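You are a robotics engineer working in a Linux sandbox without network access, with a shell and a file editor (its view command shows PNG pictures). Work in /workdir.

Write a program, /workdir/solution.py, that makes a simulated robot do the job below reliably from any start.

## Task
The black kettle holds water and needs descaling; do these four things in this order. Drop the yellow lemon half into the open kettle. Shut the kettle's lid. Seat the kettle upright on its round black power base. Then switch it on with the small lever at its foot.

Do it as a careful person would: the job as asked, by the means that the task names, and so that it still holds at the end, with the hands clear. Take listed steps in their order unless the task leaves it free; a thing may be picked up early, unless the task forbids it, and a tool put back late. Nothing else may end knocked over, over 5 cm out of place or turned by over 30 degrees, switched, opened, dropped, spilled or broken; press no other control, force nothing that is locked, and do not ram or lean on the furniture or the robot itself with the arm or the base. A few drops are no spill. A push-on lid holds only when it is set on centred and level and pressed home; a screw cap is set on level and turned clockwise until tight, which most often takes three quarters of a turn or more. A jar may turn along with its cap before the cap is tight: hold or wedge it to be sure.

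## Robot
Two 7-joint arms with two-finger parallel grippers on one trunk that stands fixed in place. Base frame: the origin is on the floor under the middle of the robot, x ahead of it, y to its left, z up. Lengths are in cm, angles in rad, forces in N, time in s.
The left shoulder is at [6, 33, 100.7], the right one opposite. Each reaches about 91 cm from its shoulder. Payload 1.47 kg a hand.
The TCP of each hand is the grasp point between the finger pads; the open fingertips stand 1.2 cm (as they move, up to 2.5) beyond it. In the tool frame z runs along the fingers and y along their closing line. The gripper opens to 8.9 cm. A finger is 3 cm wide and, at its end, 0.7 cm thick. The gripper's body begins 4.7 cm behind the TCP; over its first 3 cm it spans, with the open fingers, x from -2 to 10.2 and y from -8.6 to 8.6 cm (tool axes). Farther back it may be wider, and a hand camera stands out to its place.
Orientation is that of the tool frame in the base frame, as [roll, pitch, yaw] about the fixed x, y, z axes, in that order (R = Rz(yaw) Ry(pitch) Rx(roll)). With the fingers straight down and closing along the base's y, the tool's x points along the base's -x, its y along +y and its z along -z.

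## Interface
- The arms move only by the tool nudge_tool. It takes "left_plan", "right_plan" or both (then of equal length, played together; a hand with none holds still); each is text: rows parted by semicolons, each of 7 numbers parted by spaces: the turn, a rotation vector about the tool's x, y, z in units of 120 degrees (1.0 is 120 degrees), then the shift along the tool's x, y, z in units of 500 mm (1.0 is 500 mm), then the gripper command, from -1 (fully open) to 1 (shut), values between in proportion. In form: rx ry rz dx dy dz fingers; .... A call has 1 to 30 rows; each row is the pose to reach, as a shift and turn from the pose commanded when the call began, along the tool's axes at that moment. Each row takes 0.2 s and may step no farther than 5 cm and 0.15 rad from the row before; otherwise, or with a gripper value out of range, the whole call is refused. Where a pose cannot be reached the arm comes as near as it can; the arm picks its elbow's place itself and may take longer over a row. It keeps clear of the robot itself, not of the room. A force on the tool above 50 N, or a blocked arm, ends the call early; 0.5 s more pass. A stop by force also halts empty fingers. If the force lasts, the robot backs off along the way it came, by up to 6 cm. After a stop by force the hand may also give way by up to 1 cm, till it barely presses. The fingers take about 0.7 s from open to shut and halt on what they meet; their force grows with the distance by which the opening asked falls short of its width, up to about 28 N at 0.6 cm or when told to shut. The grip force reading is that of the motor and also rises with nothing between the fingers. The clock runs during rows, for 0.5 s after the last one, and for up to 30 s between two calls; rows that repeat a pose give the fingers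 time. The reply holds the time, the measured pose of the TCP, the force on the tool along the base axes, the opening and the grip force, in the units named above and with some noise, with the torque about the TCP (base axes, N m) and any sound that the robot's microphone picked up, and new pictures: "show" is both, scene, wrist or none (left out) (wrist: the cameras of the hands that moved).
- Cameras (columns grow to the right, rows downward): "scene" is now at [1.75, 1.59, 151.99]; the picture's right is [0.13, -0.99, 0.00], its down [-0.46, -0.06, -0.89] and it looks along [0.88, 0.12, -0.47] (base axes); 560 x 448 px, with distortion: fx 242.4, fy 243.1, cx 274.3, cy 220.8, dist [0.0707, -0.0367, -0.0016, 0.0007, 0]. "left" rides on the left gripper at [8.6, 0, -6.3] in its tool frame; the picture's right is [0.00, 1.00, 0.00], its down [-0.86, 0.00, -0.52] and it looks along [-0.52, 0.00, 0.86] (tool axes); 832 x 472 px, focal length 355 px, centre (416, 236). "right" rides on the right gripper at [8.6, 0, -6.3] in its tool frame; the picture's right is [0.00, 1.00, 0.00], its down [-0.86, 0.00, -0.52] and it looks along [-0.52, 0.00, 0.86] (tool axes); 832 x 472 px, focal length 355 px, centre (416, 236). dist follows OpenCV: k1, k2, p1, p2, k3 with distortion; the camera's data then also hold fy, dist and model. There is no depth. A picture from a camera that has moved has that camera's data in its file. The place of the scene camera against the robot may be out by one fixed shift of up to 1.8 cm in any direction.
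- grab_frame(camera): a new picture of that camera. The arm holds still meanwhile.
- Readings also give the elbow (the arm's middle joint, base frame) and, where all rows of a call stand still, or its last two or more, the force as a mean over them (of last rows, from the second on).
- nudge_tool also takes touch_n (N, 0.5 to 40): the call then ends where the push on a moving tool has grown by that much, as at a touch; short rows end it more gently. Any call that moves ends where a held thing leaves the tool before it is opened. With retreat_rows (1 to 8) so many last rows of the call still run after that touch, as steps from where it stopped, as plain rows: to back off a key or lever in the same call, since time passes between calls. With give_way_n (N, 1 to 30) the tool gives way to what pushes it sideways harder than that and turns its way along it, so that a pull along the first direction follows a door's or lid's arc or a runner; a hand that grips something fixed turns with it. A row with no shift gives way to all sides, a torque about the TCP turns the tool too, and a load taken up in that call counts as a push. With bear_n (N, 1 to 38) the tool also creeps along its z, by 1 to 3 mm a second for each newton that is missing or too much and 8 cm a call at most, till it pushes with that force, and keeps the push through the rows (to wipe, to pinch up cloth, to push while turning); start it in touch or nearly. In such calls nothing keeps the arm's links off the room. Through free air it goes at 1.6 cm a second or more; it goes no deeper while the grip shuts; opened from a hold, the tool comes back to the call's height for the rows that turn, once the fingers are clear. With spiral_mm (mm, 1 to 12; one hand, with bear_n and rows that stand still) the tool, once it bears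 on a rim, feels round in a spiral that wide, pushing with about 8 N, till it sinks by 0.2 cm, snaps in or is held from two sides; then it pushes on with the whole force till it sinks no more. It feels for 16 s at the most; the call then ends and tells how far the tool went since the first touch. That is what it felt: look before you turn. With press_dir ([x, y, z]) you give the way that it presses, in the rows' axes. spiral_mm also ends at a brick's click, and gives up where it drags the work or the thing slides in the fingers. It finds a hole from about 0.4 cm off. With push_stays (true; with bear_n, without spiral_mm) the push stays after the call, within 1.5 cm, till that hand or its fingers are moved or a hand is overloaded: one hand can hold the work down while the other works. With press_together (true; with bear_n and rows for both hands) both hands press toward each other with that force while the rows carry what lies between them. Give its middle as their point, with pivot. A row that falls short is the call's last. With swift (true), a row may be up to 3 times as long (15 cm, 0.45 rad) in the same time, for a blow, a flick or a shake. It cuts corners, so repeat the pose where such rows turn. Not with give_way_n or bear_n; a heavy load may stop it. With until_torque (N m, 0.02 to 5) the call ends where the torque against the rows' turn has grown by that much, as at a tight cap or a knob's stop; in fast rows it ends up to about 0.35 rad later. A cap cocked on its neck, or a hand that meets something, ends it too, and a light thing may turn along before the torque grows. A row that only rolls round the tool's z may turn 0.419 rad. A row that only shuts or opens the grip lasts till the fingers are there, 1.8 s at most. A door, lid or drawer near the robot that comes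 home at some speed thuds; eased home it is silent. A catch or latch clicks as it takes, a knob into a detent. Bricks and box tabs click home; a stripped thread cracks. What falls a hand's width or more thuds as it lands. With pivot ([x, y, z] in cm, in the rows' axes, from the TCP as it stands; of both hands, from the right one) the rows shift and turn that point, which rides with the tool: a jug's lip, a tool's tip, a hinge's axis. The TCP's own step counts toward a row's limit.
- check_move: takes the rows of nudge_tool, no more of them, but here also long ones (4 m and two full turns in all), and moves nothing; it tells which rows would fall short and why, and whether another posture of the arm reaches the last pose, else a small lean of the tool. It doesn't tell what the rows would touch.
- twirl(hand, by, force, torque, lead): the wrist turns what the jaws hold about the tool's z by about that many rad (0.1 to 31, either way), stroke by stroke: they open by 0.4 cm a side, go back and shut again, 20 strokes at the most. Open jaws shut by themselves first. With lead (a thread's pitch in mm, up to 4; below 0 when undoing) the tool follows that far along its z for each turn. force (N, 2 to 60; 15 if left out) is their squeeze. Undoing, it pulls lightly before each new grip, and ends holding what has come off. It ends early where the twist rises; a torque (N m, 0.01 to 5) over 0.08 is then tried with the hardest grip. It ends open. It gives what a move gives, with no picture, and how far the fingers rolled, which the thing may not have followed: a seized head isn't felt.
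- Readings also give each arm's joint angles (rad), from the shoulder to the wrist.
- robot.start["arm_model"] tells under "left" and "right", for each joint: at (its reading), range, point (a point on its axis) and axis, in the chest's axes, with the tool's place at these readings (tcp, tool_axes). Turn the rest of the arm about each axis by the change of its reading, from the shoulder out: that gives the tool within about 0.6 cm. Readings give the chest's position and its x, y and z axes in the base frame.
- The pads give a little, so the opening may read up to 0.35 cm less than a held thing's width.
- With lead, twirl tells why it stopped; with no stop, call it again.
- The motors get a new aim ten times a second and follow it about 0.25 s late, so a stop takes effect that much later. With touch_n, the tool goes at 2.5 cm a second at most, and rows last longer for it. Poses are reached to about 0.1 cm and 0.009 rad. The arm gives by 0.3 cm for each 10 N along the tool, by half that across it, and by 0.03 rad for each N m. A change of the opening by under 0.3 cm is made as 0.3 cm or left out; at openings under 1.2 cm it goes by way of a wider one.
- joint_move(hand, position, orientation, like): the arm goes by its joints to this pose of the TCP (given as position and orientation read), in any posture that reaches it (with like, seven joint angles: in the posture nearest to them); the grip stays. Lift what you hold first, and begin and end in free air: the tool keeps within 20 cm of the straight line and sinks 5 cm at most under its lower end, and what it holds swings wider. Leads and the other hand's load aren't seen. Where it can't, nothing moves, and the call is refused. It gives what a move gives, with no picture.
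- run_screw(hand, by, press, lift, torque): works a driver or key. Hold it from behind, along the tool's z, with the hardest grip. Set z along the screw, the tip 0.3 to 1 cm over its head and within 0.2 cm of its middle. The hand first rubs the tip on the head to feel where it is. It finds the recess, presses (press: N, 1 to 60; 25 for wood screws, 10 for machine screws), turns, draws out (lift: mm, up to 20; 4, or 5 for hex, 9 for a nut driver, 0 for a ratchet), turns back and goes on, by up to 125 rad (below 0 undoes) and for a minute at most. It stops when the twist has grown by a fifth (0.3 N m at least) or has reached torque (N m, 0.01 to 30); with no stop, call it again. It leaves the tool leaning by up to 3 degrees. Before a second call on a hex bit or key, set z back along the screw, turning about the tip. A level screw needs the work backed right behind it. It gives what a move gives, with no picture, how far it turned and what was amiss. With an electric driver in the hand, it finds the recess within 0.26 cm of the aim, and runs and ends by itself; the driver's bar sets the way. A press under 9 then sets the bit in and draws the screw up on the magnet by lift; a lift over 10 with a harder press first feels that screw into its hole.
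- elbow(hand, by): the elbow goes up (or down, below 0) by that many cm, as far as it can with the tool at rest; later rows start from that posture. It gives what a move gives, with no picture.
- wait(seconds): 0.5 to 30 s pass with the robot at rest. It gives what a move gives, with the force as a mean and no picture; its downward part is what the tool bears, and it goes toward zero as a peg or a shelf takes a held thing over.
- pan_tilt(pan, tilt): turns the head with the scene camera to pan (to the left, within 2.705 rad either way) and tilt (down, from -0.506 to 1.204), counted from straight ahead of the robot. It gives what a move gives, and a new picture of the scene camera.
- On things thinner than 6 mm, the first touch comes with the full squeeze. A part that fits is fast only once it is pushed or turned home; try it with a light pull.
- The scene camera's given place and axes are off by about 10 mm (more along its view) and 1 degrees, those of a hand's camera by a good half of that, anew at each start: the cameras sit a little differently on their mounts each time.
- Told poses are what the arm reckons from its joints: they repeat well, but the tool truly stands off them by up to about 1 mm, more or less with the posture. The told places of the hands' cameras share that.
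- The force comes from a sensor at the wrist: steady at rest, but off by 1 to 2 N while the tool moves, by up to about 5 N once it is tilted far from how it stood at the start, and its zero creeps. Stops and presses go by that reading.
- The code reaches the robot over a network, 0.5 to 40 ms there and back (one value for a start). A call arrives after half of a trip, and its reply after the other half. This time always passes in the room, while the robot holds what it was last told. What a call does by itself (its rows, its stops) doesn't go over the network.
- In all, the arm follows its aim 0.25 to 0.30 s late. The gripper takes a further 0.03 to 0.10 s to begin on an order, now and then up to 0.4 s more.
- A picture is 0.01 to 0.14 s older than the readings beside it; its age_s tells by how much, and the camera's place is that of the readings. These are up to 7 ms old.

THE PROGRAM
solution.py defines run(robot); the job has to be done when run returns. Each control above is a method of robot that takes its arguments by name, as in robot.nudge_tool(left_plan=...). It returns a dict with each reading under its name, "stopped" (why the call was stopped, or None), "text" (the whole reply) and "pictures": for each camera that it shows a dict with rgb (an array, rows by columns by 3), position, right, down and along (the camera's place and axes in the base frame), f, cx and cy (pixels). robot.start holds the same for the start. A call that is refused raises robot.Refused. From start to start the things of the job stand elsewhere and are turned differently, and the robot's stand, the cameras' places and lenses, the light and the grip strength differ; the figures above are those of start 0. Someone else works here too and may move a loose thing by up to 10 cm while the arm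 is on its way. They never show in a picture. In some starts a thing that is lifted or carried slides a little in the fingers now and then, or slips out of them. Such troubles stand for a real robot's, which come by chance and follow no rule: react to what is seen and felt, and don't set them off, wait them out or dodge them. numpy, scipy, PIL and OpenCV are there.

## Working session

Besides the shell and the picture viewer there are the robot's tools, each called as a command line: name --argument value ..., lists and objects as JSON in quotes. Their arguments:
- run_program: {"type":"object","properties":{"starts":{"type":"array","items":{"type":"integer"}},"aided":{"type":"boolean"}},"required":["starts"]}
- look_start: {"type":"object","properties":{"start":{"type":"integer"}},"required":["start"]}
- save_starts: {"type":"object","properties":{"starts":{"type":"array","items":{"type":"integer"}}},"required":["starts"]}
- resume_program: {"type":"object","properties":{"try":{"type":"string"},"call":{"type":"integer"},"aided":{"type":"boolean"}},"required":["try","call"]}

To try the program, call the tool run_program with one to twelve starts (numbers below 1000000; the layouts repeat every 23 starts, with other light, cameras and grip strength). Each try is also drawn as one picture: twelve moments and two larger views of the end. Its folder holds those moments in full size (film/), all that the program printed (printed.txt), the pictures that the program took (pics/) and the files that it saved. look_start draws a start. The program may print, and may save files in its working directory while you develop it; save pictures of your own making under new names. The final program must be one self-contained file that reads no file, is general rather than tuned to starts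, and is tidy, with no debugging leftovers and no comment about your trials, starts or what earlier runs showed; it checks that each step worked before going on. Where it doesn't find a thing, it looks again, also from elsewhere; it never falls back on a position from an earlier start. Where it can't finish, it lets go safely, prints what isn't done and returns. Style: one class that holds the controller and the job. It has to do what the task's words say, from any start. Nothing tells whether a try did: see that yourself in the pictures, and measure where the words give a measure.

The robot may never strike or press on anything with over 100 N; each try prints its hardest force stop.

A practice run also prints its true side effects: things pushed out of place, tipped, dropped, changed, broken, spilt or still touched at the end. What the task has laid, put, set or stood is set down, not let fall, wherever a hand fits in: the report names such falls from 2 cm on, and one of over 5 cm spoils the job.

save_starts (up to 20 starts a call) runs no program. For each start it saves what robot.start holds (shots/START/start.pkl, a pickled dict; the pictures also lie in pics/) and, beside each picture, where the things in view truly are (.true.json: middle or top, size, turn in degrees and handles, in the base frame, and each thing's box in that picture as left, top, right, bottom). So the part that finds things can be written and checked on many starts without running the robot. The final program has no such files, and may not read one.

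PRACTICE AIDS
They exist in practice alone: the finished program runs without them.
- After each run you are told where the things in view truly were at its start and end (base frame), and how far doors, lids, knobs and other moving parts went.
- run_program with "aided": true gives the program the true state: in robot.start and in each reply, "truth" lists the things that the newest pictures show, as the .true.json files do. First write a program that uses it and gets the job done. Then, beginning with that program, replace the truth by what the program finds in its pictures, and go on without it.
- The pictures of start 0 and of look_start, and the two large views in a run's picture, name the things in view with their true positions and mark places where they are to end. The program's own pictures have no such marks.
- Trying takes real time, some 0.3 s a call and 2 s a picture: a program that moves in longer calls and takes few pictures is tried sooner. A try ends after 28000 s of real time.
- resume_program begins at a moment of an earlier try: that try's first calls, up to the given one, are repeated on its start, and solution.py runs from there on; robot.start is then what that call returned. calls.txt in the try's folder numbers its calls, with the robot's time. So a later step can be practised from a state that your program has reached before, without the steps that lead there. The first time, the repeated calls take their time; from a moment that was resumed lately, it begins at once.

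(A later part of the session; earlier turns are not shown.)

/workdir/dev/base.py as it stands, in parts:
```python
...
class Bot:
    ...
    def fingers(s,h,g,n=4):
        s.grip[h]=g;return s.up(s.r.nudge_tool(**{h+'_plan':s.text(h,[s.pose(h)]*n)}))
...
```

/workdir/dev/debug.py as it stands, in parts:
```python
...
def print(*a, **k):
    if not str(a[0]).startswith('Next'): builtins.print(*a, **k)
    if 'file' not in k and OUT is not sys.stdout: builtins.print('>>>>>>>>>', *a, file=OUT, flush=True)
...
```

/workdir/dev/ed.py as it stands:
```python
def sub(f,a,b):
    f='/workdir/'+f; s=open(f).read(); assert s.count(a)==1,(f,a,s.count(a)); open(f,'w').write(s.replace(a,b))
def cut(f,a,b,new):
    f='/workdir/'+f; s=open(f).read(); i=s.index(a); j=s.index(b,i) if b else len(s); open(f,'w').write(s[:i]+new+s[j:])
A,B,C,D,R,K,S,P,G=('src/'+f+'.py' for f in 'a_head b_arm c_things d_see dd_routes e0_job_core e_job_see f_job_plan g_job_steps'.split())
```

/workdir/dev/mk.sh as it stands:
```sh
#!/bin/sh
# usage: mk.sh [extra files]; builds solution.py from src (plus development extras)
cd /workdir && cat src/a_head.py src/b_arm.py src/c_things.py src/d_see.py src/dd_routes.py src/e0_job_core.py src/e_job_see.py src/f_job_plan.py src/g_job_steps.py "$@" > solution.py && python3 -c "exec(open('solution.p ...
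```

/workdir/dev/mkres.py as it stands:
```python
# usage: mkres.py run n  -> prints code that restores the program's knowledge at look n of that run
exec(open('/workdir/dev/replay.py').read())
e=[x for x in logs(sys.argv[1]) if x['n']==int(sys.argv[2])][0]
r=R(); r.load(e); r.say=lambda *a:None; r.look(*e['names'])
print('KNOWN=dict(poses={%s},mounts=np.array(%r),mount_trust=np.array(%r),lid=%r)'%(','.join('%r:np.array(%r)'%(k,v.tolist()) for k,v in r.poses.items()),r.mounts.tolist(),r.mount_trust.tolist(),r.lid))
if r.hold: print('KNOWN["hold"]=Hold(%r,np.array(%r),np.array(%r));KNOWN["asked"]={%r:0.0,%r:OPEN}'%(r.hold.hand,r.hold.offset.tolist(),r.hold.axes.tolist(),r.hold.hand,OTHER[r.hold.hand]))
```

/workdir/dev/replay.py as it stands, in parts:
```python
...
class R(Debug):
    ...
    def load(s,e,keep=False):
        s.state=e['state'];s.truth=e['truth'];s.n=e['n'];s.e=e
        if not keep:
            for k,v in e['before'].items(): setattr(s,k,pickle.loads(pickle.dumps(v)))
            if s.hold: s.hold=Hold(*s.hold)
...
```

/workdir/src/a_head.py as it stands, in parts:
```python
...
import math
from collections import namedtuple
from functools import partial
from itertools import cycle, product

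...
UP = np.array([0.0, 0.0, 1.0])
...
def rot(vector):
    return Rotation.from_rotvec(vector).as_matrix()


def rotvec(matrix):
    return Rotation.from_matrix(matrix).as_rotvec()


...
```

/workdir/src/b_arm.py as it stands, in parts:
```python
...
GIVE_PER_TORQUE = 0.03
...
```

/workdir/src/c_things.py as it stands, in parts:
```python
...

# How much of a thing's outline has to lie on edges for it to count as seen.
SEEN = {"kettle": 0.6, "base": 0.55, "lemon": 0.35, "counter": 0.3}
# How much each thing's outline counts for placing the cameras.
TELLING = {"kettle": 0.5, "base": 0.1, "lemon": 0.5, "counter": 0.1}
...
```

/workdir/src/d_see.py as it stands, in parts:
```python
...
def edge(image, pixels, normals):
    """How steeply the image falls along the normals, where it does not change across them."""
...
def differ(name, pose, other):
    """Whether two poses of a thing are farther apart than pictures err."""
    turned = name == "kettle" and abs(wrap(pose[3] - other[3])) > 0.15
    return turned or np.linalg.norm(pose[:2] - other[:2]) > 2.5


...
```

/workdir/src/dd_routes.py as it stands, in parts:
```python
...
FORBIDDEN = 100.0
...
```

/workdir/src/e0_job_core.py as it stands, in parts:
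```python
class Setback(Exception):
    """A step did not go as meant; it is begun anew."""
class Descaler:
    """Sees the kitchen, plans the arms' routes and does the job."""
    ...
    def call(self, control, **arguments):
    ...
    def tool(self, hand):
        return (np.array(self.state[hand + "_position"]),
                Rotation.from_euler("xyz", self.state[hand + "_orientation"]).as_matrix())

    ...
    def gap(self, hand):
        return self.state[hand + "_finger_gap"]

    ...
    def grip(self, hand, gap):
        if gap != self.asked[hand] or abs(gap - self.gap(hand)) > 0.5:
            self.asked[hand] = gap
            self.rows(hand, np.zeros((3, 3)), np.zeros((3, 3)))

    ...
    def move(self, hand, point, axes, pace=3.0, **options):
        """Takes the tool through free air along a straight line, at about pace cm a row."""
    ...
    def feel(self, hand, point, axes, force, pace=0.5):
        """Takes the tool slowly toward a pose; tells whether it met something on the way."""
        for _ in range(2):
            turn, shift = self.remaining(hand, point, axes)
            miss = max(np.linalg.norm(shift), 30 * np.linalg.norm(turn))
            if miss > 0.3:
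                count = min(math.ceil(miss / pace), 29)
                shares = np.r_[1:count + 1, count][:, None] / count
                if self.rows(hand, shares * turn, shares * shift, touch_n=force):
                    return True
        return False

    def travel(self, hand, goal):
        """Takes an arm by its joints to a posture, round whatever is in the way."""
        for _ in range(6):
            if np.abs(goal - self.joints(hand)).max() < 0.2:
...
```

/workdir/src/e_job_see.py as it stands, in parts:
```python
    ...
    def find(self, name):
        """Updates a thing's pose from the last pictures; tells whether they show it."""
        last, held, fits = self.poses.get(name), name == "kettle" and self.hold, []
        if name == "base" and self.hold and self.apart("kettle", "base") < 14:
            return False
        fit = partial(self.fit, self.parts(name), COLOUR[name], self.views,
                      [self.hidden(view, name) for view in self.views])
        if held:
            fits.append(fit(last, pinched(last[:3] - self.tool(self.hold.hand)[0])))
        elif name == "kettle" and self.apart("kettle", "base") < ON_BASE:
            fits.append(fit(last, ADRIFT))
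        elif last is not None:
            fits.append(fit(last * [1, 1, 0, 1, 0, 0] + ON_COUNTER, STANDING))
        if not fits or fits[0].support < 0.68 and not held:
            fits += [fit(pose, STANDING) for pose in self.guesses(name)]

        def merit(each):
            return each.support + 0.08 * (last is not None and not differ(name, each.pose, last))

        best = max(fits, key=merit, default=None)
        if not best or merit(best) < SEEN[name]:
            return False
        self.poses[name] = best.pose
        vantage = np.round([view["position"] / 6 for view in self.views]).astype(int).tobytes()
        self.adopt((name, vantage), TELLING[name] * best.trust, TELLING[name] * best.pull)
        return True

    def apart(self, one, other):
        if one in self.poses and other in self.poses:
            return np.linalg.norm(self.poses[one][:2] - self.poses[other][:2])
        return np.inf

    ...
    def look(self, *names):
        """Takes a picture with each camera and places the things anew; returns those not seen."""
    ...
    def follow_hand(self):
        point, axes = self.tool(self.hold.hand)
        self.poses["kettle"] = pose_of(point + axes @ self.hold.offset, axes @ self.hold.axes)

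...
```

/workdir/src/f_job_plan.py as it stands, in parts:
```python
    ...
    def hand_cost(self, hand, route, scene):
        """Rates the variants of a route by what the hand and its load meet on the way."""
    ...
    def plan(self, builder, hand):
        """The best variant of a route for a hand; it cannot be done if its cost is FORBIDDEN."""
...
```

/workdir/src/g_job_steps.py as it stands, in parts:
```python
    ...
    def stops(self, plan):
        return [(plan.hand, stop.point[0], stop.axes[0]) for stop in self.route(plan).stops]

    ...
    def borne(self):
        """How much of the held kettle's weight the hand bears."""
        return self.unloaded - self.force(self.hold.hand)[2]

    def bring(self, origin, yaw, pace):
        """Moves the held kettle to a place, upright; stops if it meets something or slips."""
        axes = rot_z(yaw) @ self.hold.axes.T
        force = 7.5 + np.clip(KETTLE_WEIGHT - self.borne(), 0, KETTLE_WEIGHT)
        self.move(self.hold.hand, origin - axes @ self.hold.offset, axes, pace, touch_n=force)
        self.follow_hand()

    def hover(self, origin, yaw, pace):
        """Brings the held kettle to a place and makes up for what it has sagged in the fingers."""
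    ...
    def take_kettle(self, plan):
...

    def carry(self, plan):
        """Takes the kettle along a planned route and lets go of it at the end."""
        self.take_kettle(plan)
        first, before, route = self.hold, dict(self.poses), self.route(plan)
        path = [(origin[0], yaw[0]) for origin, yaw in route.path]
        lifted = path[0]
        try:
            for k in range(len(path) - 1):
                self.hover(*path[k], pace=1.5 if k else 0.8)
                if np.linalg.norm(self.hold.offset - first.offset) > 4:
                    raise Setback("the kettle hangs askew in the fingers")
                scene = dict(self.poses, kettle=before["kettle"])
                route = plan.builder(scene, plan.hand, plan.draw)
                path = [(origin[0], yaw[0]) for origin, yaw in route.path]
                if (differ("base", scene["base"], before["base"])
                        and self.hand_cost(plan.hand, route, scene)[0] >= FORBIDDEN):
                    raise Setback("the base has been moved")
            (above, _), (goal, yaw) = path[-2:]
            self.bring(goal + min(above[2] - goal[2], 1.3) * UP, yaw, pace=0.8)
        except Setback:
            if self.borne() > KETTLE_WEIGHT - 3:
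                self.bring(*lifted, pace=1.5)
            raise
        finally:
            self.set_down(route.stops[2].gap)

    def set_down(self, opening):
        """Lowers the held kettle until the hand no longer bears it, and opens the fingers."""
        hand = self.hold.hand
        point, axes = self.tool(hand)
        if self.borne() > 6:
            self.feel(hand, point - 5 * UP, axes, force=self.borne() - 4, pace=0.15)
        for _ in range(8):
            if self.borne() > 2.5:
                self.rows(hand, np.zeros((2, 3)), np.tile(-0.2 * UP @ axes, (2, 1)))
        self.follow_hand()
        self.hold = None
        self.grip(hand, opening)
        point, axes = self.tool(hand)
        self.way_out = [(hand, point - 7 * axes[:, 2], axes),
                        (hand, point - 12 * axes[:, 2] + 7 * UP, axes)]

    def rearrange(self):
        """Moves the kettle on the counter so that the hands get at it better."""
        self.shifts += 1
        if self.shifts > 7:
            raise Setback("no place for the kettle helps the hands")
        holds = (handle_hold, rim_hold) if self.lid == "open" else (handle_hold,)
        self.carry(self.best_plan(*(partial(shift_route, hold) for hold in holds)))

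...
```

```bash
cd /workdir && cat > dev/q14.py <<'E'
import pickle,glob,numpy as np
from scipy.spatial.transform import Rotation as R
np.set_printoptions(precision=2, suppress=True, linewidth=190)
rows=[]
for d in sorted(glob.glob('runs/019_*')+glob.glob('runs/02[0-2]_*')):
    try: calls=pickle.load(open(d+'/calls.pkl','rb'))
    except Exception: continue
    for (n0,c0,k0,s0),(n,c,k,s) in zip(calls,calls[1:]):
        if c!='nudge_tool' or s['stopped']: continue
        for h in ('left','right'):
            p0,p=np.array(s0[h+'_position']),np.array(s[h+'_position'])
            if s0[h+'_ft_force'][2]<-11 and s[h+'_ft_force'][2]<-11 and np.linalg.norm((p-p0)[:2])>7 and c0=='grab_frame':
                M0=np.array(s0[h+'_moment']); dsp=p-p0
                sh=np.array([6,33 if h=='left' else -33,100.7])
                A0,A=(R.from_euler('xyz',x[h+'_orientation']).as_matrix() for x in (s0,s))
                tilt=R.from_matrix(A@A0.T).as_rotvec()
                rows.append((dsp[2],0.03*np.cross(M0,dsp)[2],np.linalg.norm(p-sh)-np.linalg.norm(p0-sh),np.linalg.norm(dsp),tilt[2],np.hypot(*tilt[:2])))
                print(d[5:],n,h,np.array(rows[-1]))
a=np.array(rows); X=np.c_[a[:,1:3],np.ones(len(a))]
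print(np.linalg.lstsq(X,a[:,0],rcond=None)[0], a[:,0].std())
E
python3 dev/q14.py
```

```text
019_start23 105 left [-0.39 -0.51  2.9  15.2   0.34  0.01]
019_start24 108 right [ 0.41  0.42  3.02 21.66 -0.19  0.05]
019_start24 113 right [ 0.11  0.17  7.1  16.19 -0.11  0.01]
019_start27 98 left [-1.31 -1.07  0.63 22.81 -0.05  0.02]
019_start27 103 left [-0.71 -0.81  5.06 17.53 -0.04  0.01]
019_start28 168 right [0.17 0.25 7.89 8.14 0.47 0.02]
019_start28 173 right [-0.01 -0.03 10.99 11.11  0.63  0.04]
019_start28 246 right [  0.19   0.25 -16.68  17.61   0.26   0.01]
019_start29 110 right [-0.23  0.03 -4.49 22.67 -0.9   0.02]
019_start29 115 right [ 0.68  0.5  -1.24 14.3  -0.96  0.01]
019_start30 117 right [-0.07  0.07 -6.89 10.33  1.34  0.07]
019_start30 186 left [ 0.4   0.46  1.02 13.81  0.33  0.01]
019_start31 99 right [ 0.37  0.36  7.77 13.51 -0.27  0.02]
019_start31 104 right [ 0.24  0.21 10.94 14.5  -0.28  0.01]
019_start31 152 right [  0.54   0.45 -16.11  16.24  -0.12   0.04]
019_start32 138 right [ 0.23 -0.32  1.58  7.95 -0.18  0.05]
019_start32 142 right [-0.07 -0.76  5.46 16.76 -0.41  0.04]
019_start33 36 left [ 1.01  0.58 15.62 21.41  0.72  0.02]
019_start33 150 right [ 0.16  0.19  8.02 10.52 -0.2   0.01]
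019_start33 154 right [ 0.54  0.09 12.61 14.62 -0.27  0.02]
019_start33 202 right [ 0.12 -0.35 -2.77 12.97 -0.    0.08]
019_start34 119 right [-0.68 -0.27  6.52 11.49  0.83  0.03]
019_start34 161 right [  0.41   0.49 -15.53  16.1    0.19   0.05]
019_start34 215 right [ -0.39   0.07 -11.53  14.13   0.08   0.02]
019_start34 267 right [ 0.87  0.73 -3.92 15.14  0.02  0.02]
019_start34 321 right [  0.69   0.71 -14.93  15.61   0.08   0.02]
019_start34 376 right [  0.42   0.33 -11.51  12.72   0.04   0.03]
019_start34 428 left [  0.27   0.46 -15.93  16.91  -0.01   0.07]
019_start48 112 right [ 0.45  0.39 11.09 17.46 -0.04  0.  ]
019_start49 83 right [ -0.84  -0.55 -14.11  14.12   1.35   0.03]
019_start49 148 left [-0.74 -0.64  8.8  13.95  0.11  0.02]
019_start49 153 left [-0.62 -0.84 14.07 18.38  0.16  0.01]
020_start50 119 left [-1.02 -1.1   1.54 24.33 -0.06  0.02]
020_start50 181 left [  1.44   1.27 -14.09  28.04  -0.17   0.03]
020_start50 225 left [-0.4   0.23 -6.97  7.66  0.    0.02]
020_start51 154 right [0.7  0.29 8.14 8.35 0.45 0.08]
020_start51 202 left [-0.8  -0.82  9.84 17.72  0.03  0.01]
020_start52 151 right [ 0.61  0.45 -4.17 22.6  -0.88  0.04]
020_start54 136 right [ 0.38  0.38  7.79 13.27 -0.27  0.03]
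020_start55 185 right [-0.12 -0.32  1.16  7.99 -0.21  0.04]
020_start55 189 right [ 0.19 -0.73  5.59 16.81 -0.4   0.02]
022_start47 123 right [ 0.36  0.45  2.88 21.64 -0.2   0.05]
022_start53 125 right [-0.01  0.05 -9.28 13.09  1.35  0.03]
022_start53 198 right [ 0.22  0.64 13.06 14.74  0.32  0.01]
022_start56 34 left [ 0.2   0.12  8.98 10.95  0.85  0.04]
022_start56 185 right [ 0.46  0.36  6.68 13.49 -0.21  0.01]
022_start56 189 right [-0.14  0.25 10.13 15.39 -0.22  0.01]
022_start56 242 right [-0.15 -0.26 -3.71 13.03 -0.01  0.02]
022_start57 168 right [-0.62 -0.78  2.07 17.59  0.75  0.01]
022_start72 83 right [ -0.95  -0.62 -16.48  16.73   1.35   0.06]
022_start72 191 left [-0.7  -0.73  7.68 16.51  0.15  0.02]
022_start72 196 left [-0.44 -0.76 11.47 17.78  0.18  0.  ]
022_start73 102 left [-1.08 -1.14  2.04 24.49 -0.07  0.02]
022_start73 150 left [-0.76 -0.75 13.64 17.65  0.06  0.01]
022_start74 104 right [0.18 0.3  7.83 8.11 0.45 0.02]
022_start74 143 left [-0.51 -0.6  12.91 13.1   0.34  0.03]
022_start74 185 left [-0.66 -0.63 13.34 13.55  0.34  0.03]
022_start74 226 left [-0.6  -0.64 13.74 13.93  0.36  0.02]
022_start74 231 left [-0.91 -0.87 18.42 18.61  0.43  0.02]
[0.96 0.01 0.02] 0.5855371701694958
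```

```bash
cd /workdir && cat > dev/q14.py <<'E'
import pickle,glob,numpy as np,collections
from scipy.spatial.transform import Rotation as R
np.set_printoptions(precision=2, suppress=True, linewidth=190)
G=collections.defaultdict(list)
for d in sorted(glob.glob('runs/0*')):
    try: calls=pickle.load(open(d+'/calls.pkl','rb'))
    except Exception: continue
    for (n0,c0,k0,s0),(n,c,k,s) in zip(calls,calls[1:]):
        if c!='nudge_tool' or s['stopped']: continue
        for h in ('left','right'):
            p0,p=np.array(s0[h+'_position']),np.array(s[h+'_position'])
            if s0[h+'_ft_force'][2]<-11 and s[h+'_ft_force'][2]<-11 and np.linalg.norm((p-p0)[:2])>7:
                M0=np.array(s0[h+'_moment']); dsp=p-p0
                A0,A=(R.from_euler('xyz',x[h+'_orientation']).as_matrix() for x in (s0,s))
                tilt=R.from_matrix(A@A0.T).as_rotvec()
                G[d[5:8],'touch_n' in k].append((dsp[2],0.03*np.cross(M0,dsp)[2],np.hypot(*tilt[:2])))
for g,a in G.items():
    a=np.array(a); print(g,len(a),'slope %.2f'%((a[:,0]@a[:,1])/(a[:,1]@a[:,1])),'rms %.2f'%np.sqrt((a[:,0]**2).mean()), 'tilt %.3f'%np.median(a[:,2]))
E
python3 dev/q14.py; grep -n "GIVE" src_v1/* src_v2/* | head; ls runs | cut -c1-3 | uniq | tr '\n' ' '; ls runs/019_start27; ls runs/011_start* | head -20
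```

```text
('015', True) 21 slope 1.16 rms 0.70 tilt 0.023
('019', True) 33 slope 0.97 rms 0.56 tilt 0.023
('020', True) 9 slope 0.88 rms 0.74 tilt 0.026
('022', True) 21 slope 1.19 rms 0.92 tilt 0.022
src_v1/b_arm.py:16:GIVE_PER_TORQUE = 0.03
src_v1/e0_job_core.py:61:        unloaded = rot(-GIVE_PER_TORQUE * np.array(self.state[hand + "_moment"])) @ frame
src_v2/b_arm.py:17:GIVE_PER_TORQUE = 0.03
src_v2/e0_job_core.py:75:        unloaded = rot(-GIVE_PER_TORQUE * np.array(self.state[hand + "_moment"])) @ frame
002 003 004 005 006 007 008 009 010 011 012 013 014 015 016 017 018 019 020 021 022 calls.pkl
calls.txt
film
film.png
log.pkl
pics
printed.txt
solution.py
trace.txt
runs/011_start0:
calls.txt
film
film.png
log.pkl
pics
printed.txt
solution.py
truth.pkl

runs/011_start1:
calls.txt
film
film.png
log.pkl
pics
printed.txt
solution.py
truth.pkl
```

```bash
cd /workdir && cat > dev/x_frame.py <<'E'


def run(robot):
    s = Descaler(robot); s.asked['left'] = 0.0; h = 'left'
    np.set_printoptions(precision=3, suppress=True, linewidth=170)
    for disp, turn, opt in [((-14, 0, 0), 0, {}), ((14, 0, 0), 0, {}), ((-14, 0, 0), 0, dict(touch_n=8)), ((14, 0, 0), 0, dict(touch_n=8)), ((0, 0, 0), 0.4, {}), ((0, 0, 0), -0.4, dict(touch_n=8)), ((-14, 0, 0), -0.4, dict(touch_n=8)), ((14, 0, 0), 0.4, {})]:
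        p, A = s.tool(h); M = np.array(s.state[h + '_moment'])
        sh = np.r_[1:13, 12][:, None] / 12
        s.rows(h, sh * (turn * UP @ A), sh * (np.array(disp) @ A), **opt)
        q, B = s.tool(h)
        print(disp, turn, opt, 'err', q - p - disp, 'if commanded frame', -0.03 * np.cross(M, disp), 'turn err', rotvec(B @ A.T) - turn * UP, 'M', M)
E
dev/mk.sh dev/x_frame.py
```

```text
1430 solution.py
```

resume_program --try "022_start74" --call 147

```text
start 74: the program ran to its end; ended at 225 s after 8 calls; force stops 0; side effects: kettle is still touched; picture: runs/023_start74/film.png
truly, at the start (base frame, cm): lemon half middle [71.3, 42.4, 93.0], turned -127.0 degrees; kettle middle [57.7, -12.1, 100.8], turned 89.0 degrees; kettle lid middle [57.7, -9.9, 116.6], turned to 81.8 degrees (shut 0.0, open 82.0); kettle base top [84.7, 0.9, 92.7], turned -101.0 degrees; kettle switch middle [67.4, -9.9, 93.2], turned to 0.0 degrees (shut 0.0, open 14.0)
truly, at the end (base frame, cm): lemon half middle [65.9, 4.0, 98.0], turned 69.0 degrees; kettle middle [65.3, 4.7, 104.5], turned 162.0 degrees; kettle lid middle [67.0, 4.2, 114.9], turned to -0.0 degrees (shut 0.0, open 82.0); kettle base top [85.6, 1.4, 92.7], turned -101.0 degrees; kettle switch middle [66.8, 14.3, 96.7], turned to -0.0 degrees (shut 0.0, open 14.0); top sink unit drawer middle [72.5, 7.1, 78.7], slid to 0.0 (shut 0.0, open 47.5); kettle base middle [85.6, 1.4, 92.1], turned -11.0 degrees; sponge middle [59.8, 38.0, 92.6]; used highball glass middle [85.0, 35.0, 98.5], turned 180.0 degrees
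truly, parts that move: kettle lid turns from 0 (shut) to 82 (open) degrees: 81.8 at the start, -0 to 81.8 on the way, -0 at the end; kettle switch turns from 0 (shut) to 14 (open) degrees: 0 at the start, 0 to 0 on the way, -0 at the end; top sink unit drawer slides from 0 (shut) to 475 (open) mm: 0 at the start, 0 to 0 on the way, 0 at the end; tap lever turns from 0 (shut) to 40 (open) degrees: -0 at the start, -0 to -0 on the way, -0 at the end; second sink unit drawer slides from 0 (shut) to 475 (open) mm: 0 at the start, 0 to 0 on the way, 0 at the end
(-14, 0, 0) 0 {} err [-0.02  0.06 -0.13] if commanded frame [-0.     0.021 -0.622] turn err [-0.002 -0.001  0.002] M [0.52 1.48 0.05]
(14, 0, 0) 0 {} err [-0.02 -0.03  0.12] if commanded frame [-0.    -0.025  0.617] turn err [-0.003 -0.004  0.003] M [0.53 1.47 0.06]
(-14, 0, 0) 0 {'touch_n': 8} err [-0.01  0.07 -0.06] if commanded frame [-0.     0.017 -0.626] turn err [ 0.004  0.003 -0.005] M [0.48 1.49 0.04]
(14, 0, 0) 0 {'touch_n': 8} err [0.03 0.02 0.05] if commanded frame [-0.    -0.017  0.634] turn err [ 0.001 -0.001 -0.001] M [0.53 1.51 0.04]
(0, 0, 0) 0.4 {} err [-0.1  -0.06  0.03] if commanded frame [-0. -0. -0.] turn err [-0.005  0.001  0.001] M [0.51 1.52 0.05]
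(0, 0, 0) -0.4 {'touch_n': 8} err [ 0.07  0.05 -0.04] if commanded frame [-0. -0.  0.] turn err [ 0.01   0.003 -0.   ] M [-0.12  1.59 -0.02]
(-14, 0, 0) -0.4 {'touch_n': 8} err [ 0.06 -0.04 -0.02] if commanded frame [-0.     0.017 -0.626] turn err [-0.009 -0.004  0.004] M [0.55 1.49 0.04]
(14, 0, 0) 0.4 {} err [ 0.03  0.02 -0.08] if commanded frame [-0.    -0.029  0.5  ] turn err [ 0.005  0.003 -0.002] M [1.07 1.19 0.07]
```

```bash
cd /workdir && cp -r src src_v3 && python3 - <<'E'
exec(open('dev/ed.py').read())
sub(B,"GIVE_PER_TORQUE = 0.03\n","")
sub(K,'''        unloaded = rot(-GIVE_PER_TORQUE * np.array(self.state[hand + "_moment"])) @ frame
        return rotvec(axes @ frame.T) @ unloaded, (point - here) @ unloaded
''','''        return rotvec(frame.T @ axes), (point - here) @ frame
''')
E
cat > dev/x_give.py <<'E'


def run(robot):
    s = Descaler(robot); h = 'right'; s.asked[h] = 0.0
    np.set_printoptions(precision=2, suppress=True, linewidth=170)
    def show(w):
        r = s.call('grab_frame', camera='scene'); k = [t for t in r['truth'] if t['name'] == 'kettle']
        print(w, s.tool(h)[0], s.state[h + '_orientation'], s.state[h + '_ft_force'], s.state[h + '_moment'], s.gap(h), k and (k[0]['centre'], k[0]['yaw'], k[0]['tilt']))
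    show('start')
    s.asked[h] = 7.4
    print(s.rows(h, np.zeros((8, 3)), np.zeros((8, 3)), give_way_n=2)); print(s.state['text'][:10]); show('open')
    sh = np.r_[1:15, 14][:, None] / 14
    print(s.rows(h, sh * [0, 0, 0], sh * [0, 0, -7], give_way_n=2)); show('back')
    p, A = s.tool(h)
    s.move(h, p - 5 * A[:, 2] + 7 * UP, A); show('up')
E
dev/mk.sh dev/x_give.py
```

```text
1432 solution.py
```

resume_program --try "022_start71" --call 114 --aided true

```text
start 71: the program ran to its end; ended at 140 s after 8 calls; force stops 0; side effects: kettle tipped; kettle is still touched; picture: runs/024_start71/film.png
truly, at the start (base frame, cm): lemon half middle [57.4, 25.4, 93.0], turned 171.0 degrees; kettle middle [58.5, 7.2, 100.8], turned -94.0 degrees; kettle lid middle [58.4, 5.1, 116.6], turned to 81.8 degrees (shut 0.0, open 82.0); kettle base top [79.2, -0.8, 92.7], turned 92.0 degrees; kettle switch middle [48.7, 5.6, 93.2], turned to 0.0 degrees (shut 0.0, open 14.0)
truly, at the end (base frame, cm): lemon half middle [55.7, -5.0, 100.6], turned -175.0 degrees; kettle middle [57.2, -5.0, 107.9], turned -96.0 degrees; kettle lid middle [58.8, 4.5, 111.9], turned to -0.0 degrees (shut 0.0, open 82.0); kettle switch middle [46.5, -11.0, 105.4], turned to -0.0 degrees (shut 0.0, open 14.0); kettle base middle [79.2, -0.8, 92.1], turned -177.0 degrees; sponge middle [59.8, 43.0, 92.6]; kettle base cord middle [93.2, -6.1, 97.1]; top sink unit drawer middle [72.5, 12.1, 78.7], slid to 0.0 (shut 0.0, open 47.5)
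truly, parts that move: kettle lid turns from 0 (shut) to 82 (open) degrees: 81.8 at the start, -0 to 81.8 on the way, -0 at the end; kettle switch turns from 0 (shut) to 14 (open) degrees: 0 at the start, 0 to 0 on the way, -0 at the end; top sink unit drawer slides from 0 (shut) to 475 (open) mm: 0 at the start, 0 to 0 on the way, 0 at the end; second sink unit drawer slides from 0 (shut) to 475 (open) mm: 0 at the start, 0 to 0 on the way, 0 at the end
start [ 67.57  -7.5  107.37] [-1.976, -1.014, -1.362] [-1.0, 1.3, -4.5] [-0.59, -0.69, -0.13] 5.72 ([67.8, 1.1, 103.5], -94.0, 9)
None
clock: 133
open [ 67.34  -7.56 106.91] [-1.981, -0.946, -1.34] [-0.8, -0.4, -4.6] [-0.06, -0.56, -0.12] 7.37 ([67.9, 1.1, 103.0], -78.0, 16)
None
back [ 60.35  -6.73 106.93] [-2.005, -0.955, -1.331] [-0.2, -0.5, -6.1] [-0.09, -0.42, -0.23] 7.33 ([63.8, 1.0, 102.7], -98.0, 14)
up [ 55.53  -6.11 115.18] [-2.004, -0.956, -1.335] [-0.6, 0.3, -17.0] [-0.22, -0.22, -0.21] 7.37 ([57.2, -5.0, 107.9], -96.0, 52)
```

```bash
cd /workdir && python3 - <<'E'
exec(open('dev/ed.py').read())
cut(G,"    def carry(self, plan):","    def rearrange(self):",'''    def carry(self, plan):
        """Takes the kettle along a planned route and lets go of it at the end."""
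        self.take_kettle(plan)
        first, before = self.hold, dict(self.poses)
        path = [(origin[0], yaw[0]) for origin, yaw in self.route(plan).path]
        lifted = path[0]
        try:
            for k in range(len(path) - 1):
                self.hover(*path[k], pace=1.5 if k else 0.8)
                if np.linalg.norm(self.hold.offset - first.offset) > 4:
                    raise Setback("the kettle hangs askew in the fingers")
                scene = dict(self.poses, kettle=before["kettle"])
                route = plan.builder(scene, plan.hand, plan.draw)
                path = [(origin[0], yaw[0]) for origin, yaw in route.path]
                if (differ("base", scene["base"], before["base"])
                        and self.hand_cost(plan.hand, route, scene)[0] >= FORBIDDEN):
                    raise Setback("the base has been moved")
            (above, _), (goal, yaw) = path[-2:]
            self.bring(goal + min(above[2] - goal[2], 1.3) * UP, yaw, pace=0.8)
        except Setback:
            self.take_back(*lifted, goal=path[-1][0])
            raise
        finally:
            self.set_down(plan)

    def take_back(self, origin, yaw, goal):
        """Returns a kettle whose way was cut short, so that it is not left on the base's edge."""
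        for _ in range(3):
            self.look()
            kettle = self.poses["kettle"]
            at_an_end = min(np.linalg.norm(kettle[:2] - end[:2]) for end in (origin, goal)) < 1.2
            if at_an_end or self.gap(self.hold.hand) < 0.2:
                return
            with suppress(Setback):
                self.hover(np.r_[kettle[:2], origin[2]], kettle[3], pace=0.8)
                self.bring(origin, yaw, pace=1.5)

    def set_down(self, plan):
        """Lowers the held kettle until the hand no longer bears it, and opens the fingers."""
        hand = plan.hand
        point, axes = self.tool(hand)
        if self.borne() > 6:
            self.feel(hand, point - 5 * UP, axes, force=self.borne() - 4, pace=0.15)
        for _ in range(8):
            if self.borne() > 2.5:
                self.rows(hand, np.zeros((2, 3)), np.tile(-0.2 * UP @ axes, (2, 1)))
        self.follow_hand()
        self.hold = None
        self.grip(hand, self.route(plan).stops[2].gap)
        self.way_out = self.stops(plan)[2::-1]

''')
sub(A,"from collections import namedtuple\n","from collections import namedtuple\nfrom contextlib import suppress\n")
E
python3 dev/mkres.py 022_start71 113 > /tmp/k71.py; python3 dev/mkres.py 022_start47 126 > /tmp/k47.py; cut -c1-300 /tmp/k71.py; cat dev/replay.py | head -50
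```

```text
KNOWN=dict(poses={'kettle':np.array([63.294599291242804, 7.79953236658374, 95.06925310885315, -1.6672363731941728, -0.004842809629378289, -0.003561512113919921]),'base':np.array([78.78456605659974, -0.2921222347161625, 91.00107571171213, -0.08911248361443905, 9.190017015331525e-06, -5.78210561351027
KNOWN["hold"]=Hold('right',np.array([-16.665270398106347, -3.9400296717820726, 2.029688145986725]),np.array([[0.5393501317075441, 0.18393429262279876, 0.8217479001642811], [0.8420395991056313, -0.1275507852282632, -0.5241184128855626], [0.008411240400940654, 0.9746276074404027, -0.2236744908341437]]
exec(open('/workdir/dev/lib.py').read())
exec(''.join(open(f'/workdir/src/{f}.py').read() for f in('e0_job_core','e_job_see','f_job_plan','g_job_steps')))
exec(open('/workdir/dev/debug.py').read())
class R(Debug):
    def __init__(s):
        class Rb: start={}
        Descaler.__init__(s,Rb);s.log=[];s.n=0;s.truth={}
    def load(s,e,keep=False):
        s.state=e['state'];s.truth=e['truth'];s.n=e['n'];s.e=e
        if not keep:
            for k,v in e['before'].items(): setattr(s,k,pickle.loads(pickle.dumps(v)))
            if s.hold: s.hold=Hold(*s.hold)
    def call(s,c,camera): return {'pictures':{camera:s.e['pics'][CAMERAS.index(camera)]}}
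    def draw(s,names=('kettle','base','lemon'),gamma=.6):
        out=[]
        for v in s.views:
            im=cv2.resize((255*(v['rgb']/255.)**gamma).astype('uint8'),None,fx=2,fy=2,interpolation=cv2.INTER_CUBIC)
            for n,c in zip(('kettle','base','lemon'),((0,255,0),(255,0,0),(0,0,255))):
                if n in s.poses and n in names:
                    P,_=outline(v,s.mounts[v['mount']],s.poses[n],s.parts(n),s.hidden(v,n))
                    for p in s.pixels(v,placed(s.poses[n],P)): cv2.circle(im,(int(2*p[0]+.5),int(2*p[1]+.5)),1,c,-1)
            c=np.clip(s.pixels(v,s.poses['kettle'][:3]+8*UP)*2,300,[im.shape[1]-300,im.shape[0]-300]).astype(int)
            out.append(im[c[1]-300:c[1]+300,c[0]-300:c[0]+300])
        return np.hstack(out)
def logs(run): return pickle.load(open(f'/workdir/runs/{run}/log.pkl','rb'))
```

```bash
cd /workdir && cat dev/q8.py; python3 dev/q8.py 022_start71 base 113
```

```text
# usage: q8.py run thing n n ...: overlays round a thing
exec(open('/workdir/dev/replay.py').read())
L=logs(sys.argv[1]); name=sys.argv[2]; outs=[]
for n in map(int,sys.argv[3:]):
    e=[x for x in L if x['n']==n][0]
    r=R(); r.load(e); r.look(*e['names']); print(r.mounts.reshape(3,6)*[1,1,1,57,57,57]); row=[]
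    c3=r.poses[name][:3]+UP*(12 if name=='kettle' else 2); hw={'kettle':20,'lemon':7,'base':13}[name]
    for k,v in enumerate(r.views):
        c=r.pixels(v,c3); w=hw*pixels_per_cm(v,c3); S=220
        M=np.array([[S/w,0,S-c[0]*S/w],[0,S/w,S-c[1]*S/w]])
        o=cv2.warpAffine((255*(v['rgb']/255.)**.5).astype('uint8'),M,(2*S,2*S),flags=cv2.INTER_CUBIC)
        for nm,col in zip(('kettle','base','lemon'),((0,255,0),(255,0,0),(0,0,255))):
            if nm in r.poses:
                P,_=outline(v,r.mounts[v['mount']],r.poses[nm],r.parts(nm),r.hidden(v,nm))
                for p in r.pixels(v,placed(r.poses[nm],P)): cv2.circle(o,tuple(np.round(M@np.r_[p,1]).astype(int).tolist()),1,col,-1)
        cv2.putText(o,f'{n} {CAMERAS[k]}',(5,20),0,.6,(255,255,0),1); row.append(o)
    outs.append(np.hstack(row))
sv('/tmp/o.png',np.vstack(outs))
113   127 look  K73(0.0 -0.1 z-0.1 y-1 t0.3/1) B69(-0.4 0.5)
[[ 0.85  0.   -0.11  0.01  0.68  0.12]
 [-0.19  0.01  0.2   0.07 -0.27 -0.03]
 [-0.03  0.3  -0.36 -0.07  0.07 -0.05]]
```

View /tmp/o.png

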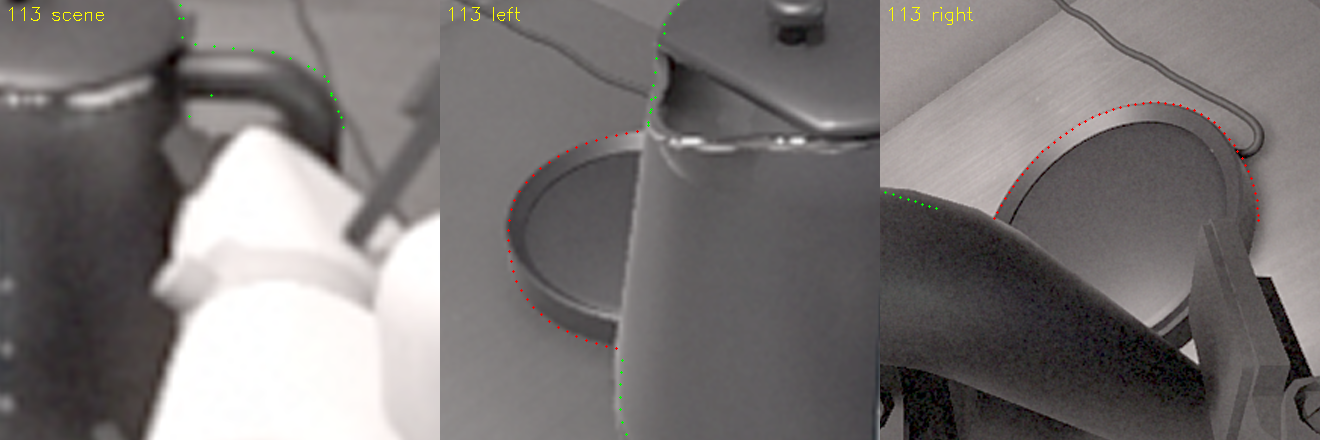

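```bash
cd /workdir && cat > dev/q15.py <<'E'
import glob,re,pickle,numpy as np
rows=[]
for d in sorted(glob.glob('runs/019_*')+glob.glob('runs/02[02]_*')):
    try: L={e['n']:e for e in pickle.load(open(d+'/log.pkl','rb'))}
    except Exception: continue
    prev=None
    for l in open(d+'/trace.txt'):
        m=re.match(r'\s*(\d+)\s+\d+ look .*? B([\d/]+)\((\S+) (\S+)\)',l)
        if m:
            n=int(m[1]); err=np.hypot(float(m[3]),float(m[4])); sup=max(map(int,m[2].split('/')))
            if L[n]['before']['hold'] is not None: rows.append((sup,round(err,2),prev and round(prev,2),d[5:],n,m[2]))
            prev=err
for r in sorted(rows)[:45]: print(r)
a=np.array([r[:3] for r in rows],float); print(len(a), np.percentile(a[:,1],[50,90,99]), np.percentile(a[:,2],[50,90,99]))
E
python3 dev/q15.py
```

```text
(48, np.float64(0.28), np.float64(0.28), '022_start73', 145, '48/28')
(49, np.float64(0.1), np.float64(0.1), '020_start51', 197, '49/49')
(49, np.float64(0.1), np.float64(0.1), '020_start51', 201, '49/49')
(49, np.float64(0.22), np.float64(0.28), '022_start73', 149, '49/34')
(49, np.float64(0.28), np.float64(0.32), '022_start72', 195, '49/24')
(50, np.float64(0.28), np.float64(0.28), '019_start49', 152, '50/25')
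(51, np.float64(0.1), np.float64(0.1), '019_start30', 185, '50/51')
(51, np.float64(0.1), np.float64(0.3), '019_start30', 181, '51/51')
(51, np.float64(2.04), np.float64(0.14), '022_start71', 113, '37/51')
(51, np.float64(2.14), np.float64(0.41), '019_start27', 97, '51/51')
(55, np.float64(3.11), np.float64(0.28), '019_start34', 123, '55/55')
(56, np.float64(3.11), np.float64(0.14), '019_start34', 284, '56/54')
(57, np.float64(2.91), np.float64(0.22), '019_start34', 177, '57/57')
(57, np.float64(3.06), np.float64(0.14), '019_start34', 338, '57/57')
(62, np.float64(0.3), np.float64(0.3), '022_start57', 120, '61/62')
(62, np.float64(3.11), np.float64(0.1), '019_start34', 391, '62/61')
(63, np.float64(0.3), np.float64(0.3), '022_start57', 116, '63/62')
(63, np.float64(0.3), np.float64(0.3), '022_start57', 124, '63/62')
(64, np.float64(0.32), np.float64(0.22), '020_start50', 118, '53/64')
(65, np.float64(0.4), np.float64(0.22), '022_start57', 167, '64/65')
(67, np.float64(0.28), np.float64(0.2), '020_start50', 185, '67/49')
(67, np.float64(3.89), np.float64(0.14), '019_start31', 108, '50/67')
(68, np.float64(0.14), np.float64(0.22), '019_start31', 103, '67/68')
(68, np.float64(0.28), np.float64(0.22), '019_start34', 118, '67/68')
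(69, np.float64(0.14), np.float64(0.14), '020_start54', 141, '67/69')
(69, np.float64(0.22), np.float64(0.1), '022_start57', 163, '67/69')
(69, np.float64(0.22), np.float64(0.22), '019_start34', 114, '69')
(69, np.float64(0.22), np.float64(0.28), '019_start28', 172, '69')
(69, np.float64(0.63), np.float64(0.36), '022_start73', 101, '52/69')
(70, np.float64(0.14), np.float64(0.2), '020_start51', 160, '70')
(70, np.float64(0.36), np.float64(0.36), '020_start50', 224, '70')
(72, np.float64(0.0), np.float64(0.2), '019_start24', 112, '72')
(72, np.float64(0.14), np.float64(0.22), '022_start74', 147, '72')
(72, np.float64(0.22), np.float64(0.1), '019_start48', 107, '72')
(72, np.float64(0.22), np.float64(0.2), '019_start31', 98, '72')
(73, np.float64(0.1), np.float64(0.1), '019_start33', 153, '73')
(73, np.float64(0.14), np.float64(0.1), '020_start54', 135, '73')
(73, np.float64(0.14), np.float64(0.1), '022_start56', 188, '73')
(73, np.float64(0.14), np.float64(0.2), '022_start74', 189, '73')
(74, np.float64(0.1), np.float64(0.2), '022_start74', 230, '74')
(74, np.float64(0.28), np.float64(0.36), '020_start50', 280, '74')
(75, np.float64(0.14), np.float64(0.14), '022_start71', 109, '75')
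(75, np.float64(0.36), np.float64(0.36), '020_start50', 228, '75')
(75, np.float64(0.36), np.float64(0.36), '020_start50', 356, '75')
(75, np.float64(0.36), np.float64(0.42), '020_start50', 276, '75')
115 [0.22 0.4  3.11] [0.22   0.4    0.4888]
```

```bash
cd /workdir && python3 - <<'E'
exec(open('dev/ed.py').read())
sub(S,'''        if not fits or fits[0].support < 0.68 and not held:''','''        if not fits or fits[0].support < PLAIN and not held:''')
sub(S,'''            return False
        self.poses[name] = best.pose
''','''            return False
        if screened and best.support < PLAIN and not differ(name, best.pose, last):
            return True
        self.poses[name] = best.pose
''')
sub(S,'''        if name == "base" and self.hold and self.apart("kettle", "base") < 14:
''','''        # A carried kettle hides much of the base, whose earlier place is then the better guess.
        screened = name == "base" and self.hold
        if screened and self.apart("kettle", "base") < 14:
''')
sub(C,'''# How much of a thing's outline has to lie on edges for it to count as seen.
SEEN = {"kettle": 0.6, "base": 0.55, "lemon": 0.35, "counter": 0.3}
''','''# How much of a thing's outline has to lie on edges for it to count as seen, or as plainly seen.
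SEEN = {"kettle": 0.6, "base": 0.55, "lemon": 0.35, "counter": 0.3}
PLAIN = 0.68
''')
E
python3 dev/q8.py 022_start47 lemon 41 45; cp /tmp/o.png /tmp/o1.png; python3 dev/q8.py 019_start28 lemon 64 73 83 87; cp /tmp/o.png /tmp/o2.png
python3 - <<'E'
import pickle
for d,ns in (('022_start47',(36,41,45)),('019_start28',(64,73,83,87))):
    for e in pickle.load(open(f'/workdir/runs/{d}/log.pkl','rb')):
        if e['n'] in ns: print(d,e['n'],e['truth'].get('lemon half'))
E
```

```text
 41    49 look  K87(-0.1 0.2 z-0.0 y1 t0.0/0) B73(-0.1 0.0) L38/40(-0.6 -0.4)
[[-0.07  0.15 -0.53 -0.4   0.31 -0.12]
 [-0.24  0.35  0.63 -0.12 -0.26 -0.03]
 [ 0.06 -0.17 -0.87  0.08 -0.49 -0.25]]
 45    52 look  K86(-0.0 0.0 z0.0 y1 t0.0/0) B83(0.1 -0.0) L28/27(-0.4 -0.6)
[[-0.06 -0.06 -0.45 -0.58  0.37  0.14]
 [-0.25  0.25  0.82 -0.02 -0.16 -0.02]
 [ 0.04 -0.16 -0.85  0.12 -0.41 -0.33]]
 64    73 look  K82(-0.1 -0.1 z0.0 y1 t0.0/0) B80(-0.2 -0.2) L31MISS
[[ 1.16 -0.01 -0.8  -0.35  1.07 -0.36]
 [ 0.07  0.   -1.76  0.   -0.04  0.08]
 [-0.15 -0.17  0.45  0.07 -0.36  0.09]]
022_start47 36 {'name': 'lemon half', 'centre': [70.0, 26.3, 92.8], 'size': [5.8, 5.5, 4.1], 'yaw': -17.0, 'tilt': 134, 'foot_top_z': [88.8, 96.9]}
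022_start47 41 {'name': 'lemon half', 'centre': [70.0, 26.3, 92.8], 'size': [5.8, 5.5, 4.1], 'yaw': -17.0, 'tilt': 134, 'foot_top_z': [88.8, 96.9]}
022_start47 45 {'name': 'lemon half', 'centre': [70.0, 26.3, 92.8], 'size': [5.8, 5.5, 4.1], 'yaw': -17.0, 'tilt': 134, 'foot_top_z': [88.8, 96.9]}
019_start28 64 {'name': 'lemon half', 'centre': [76.4, 29.9, 92.8], 'size': [5.8, 5.5, 4.1], 'yaw': 78.0, 'tilt': 134, 'foot_top_z': [89.4, 96.2]}
019_start28 73 {'name': 'lemon half', 'centre': [76.4, 29.9, 92.8], 'size': [5.8, 5.5, 4.1], 'yaw': 78.0, 'tilt': 134, 'foot_top_z': [89.4, 96.2]}
019_start28 83 {'name': 'lemon half', 'centre': [76.4, 29.9, 92.8], 'size': [5.8, 5.5, 4.1], 'yaw': 78.0, 'tilt': 134, 'foot_top_z': [89.4, 96.2]}
019_start28 87 {'name': 'lemon half', 'centre': [76.4, 29.9, 92.8], 'size': [5.8, 5.5, 4.1], 'yaw': 78.0, 'tilt': 134, 'foot_top_z': [89.4, 96.2]}Traceback (most recent call last):
  File "/workdir/dev/q8.py", line 7, in <module>
    c3=r.poses[name][:3]+UP*(12 if name=='kettle' else 2); hw={'kettle':20,'lemon':7,'base':13}[name]
       ~~~~~~~^^^^^^
KeyError: 'lemon'
```

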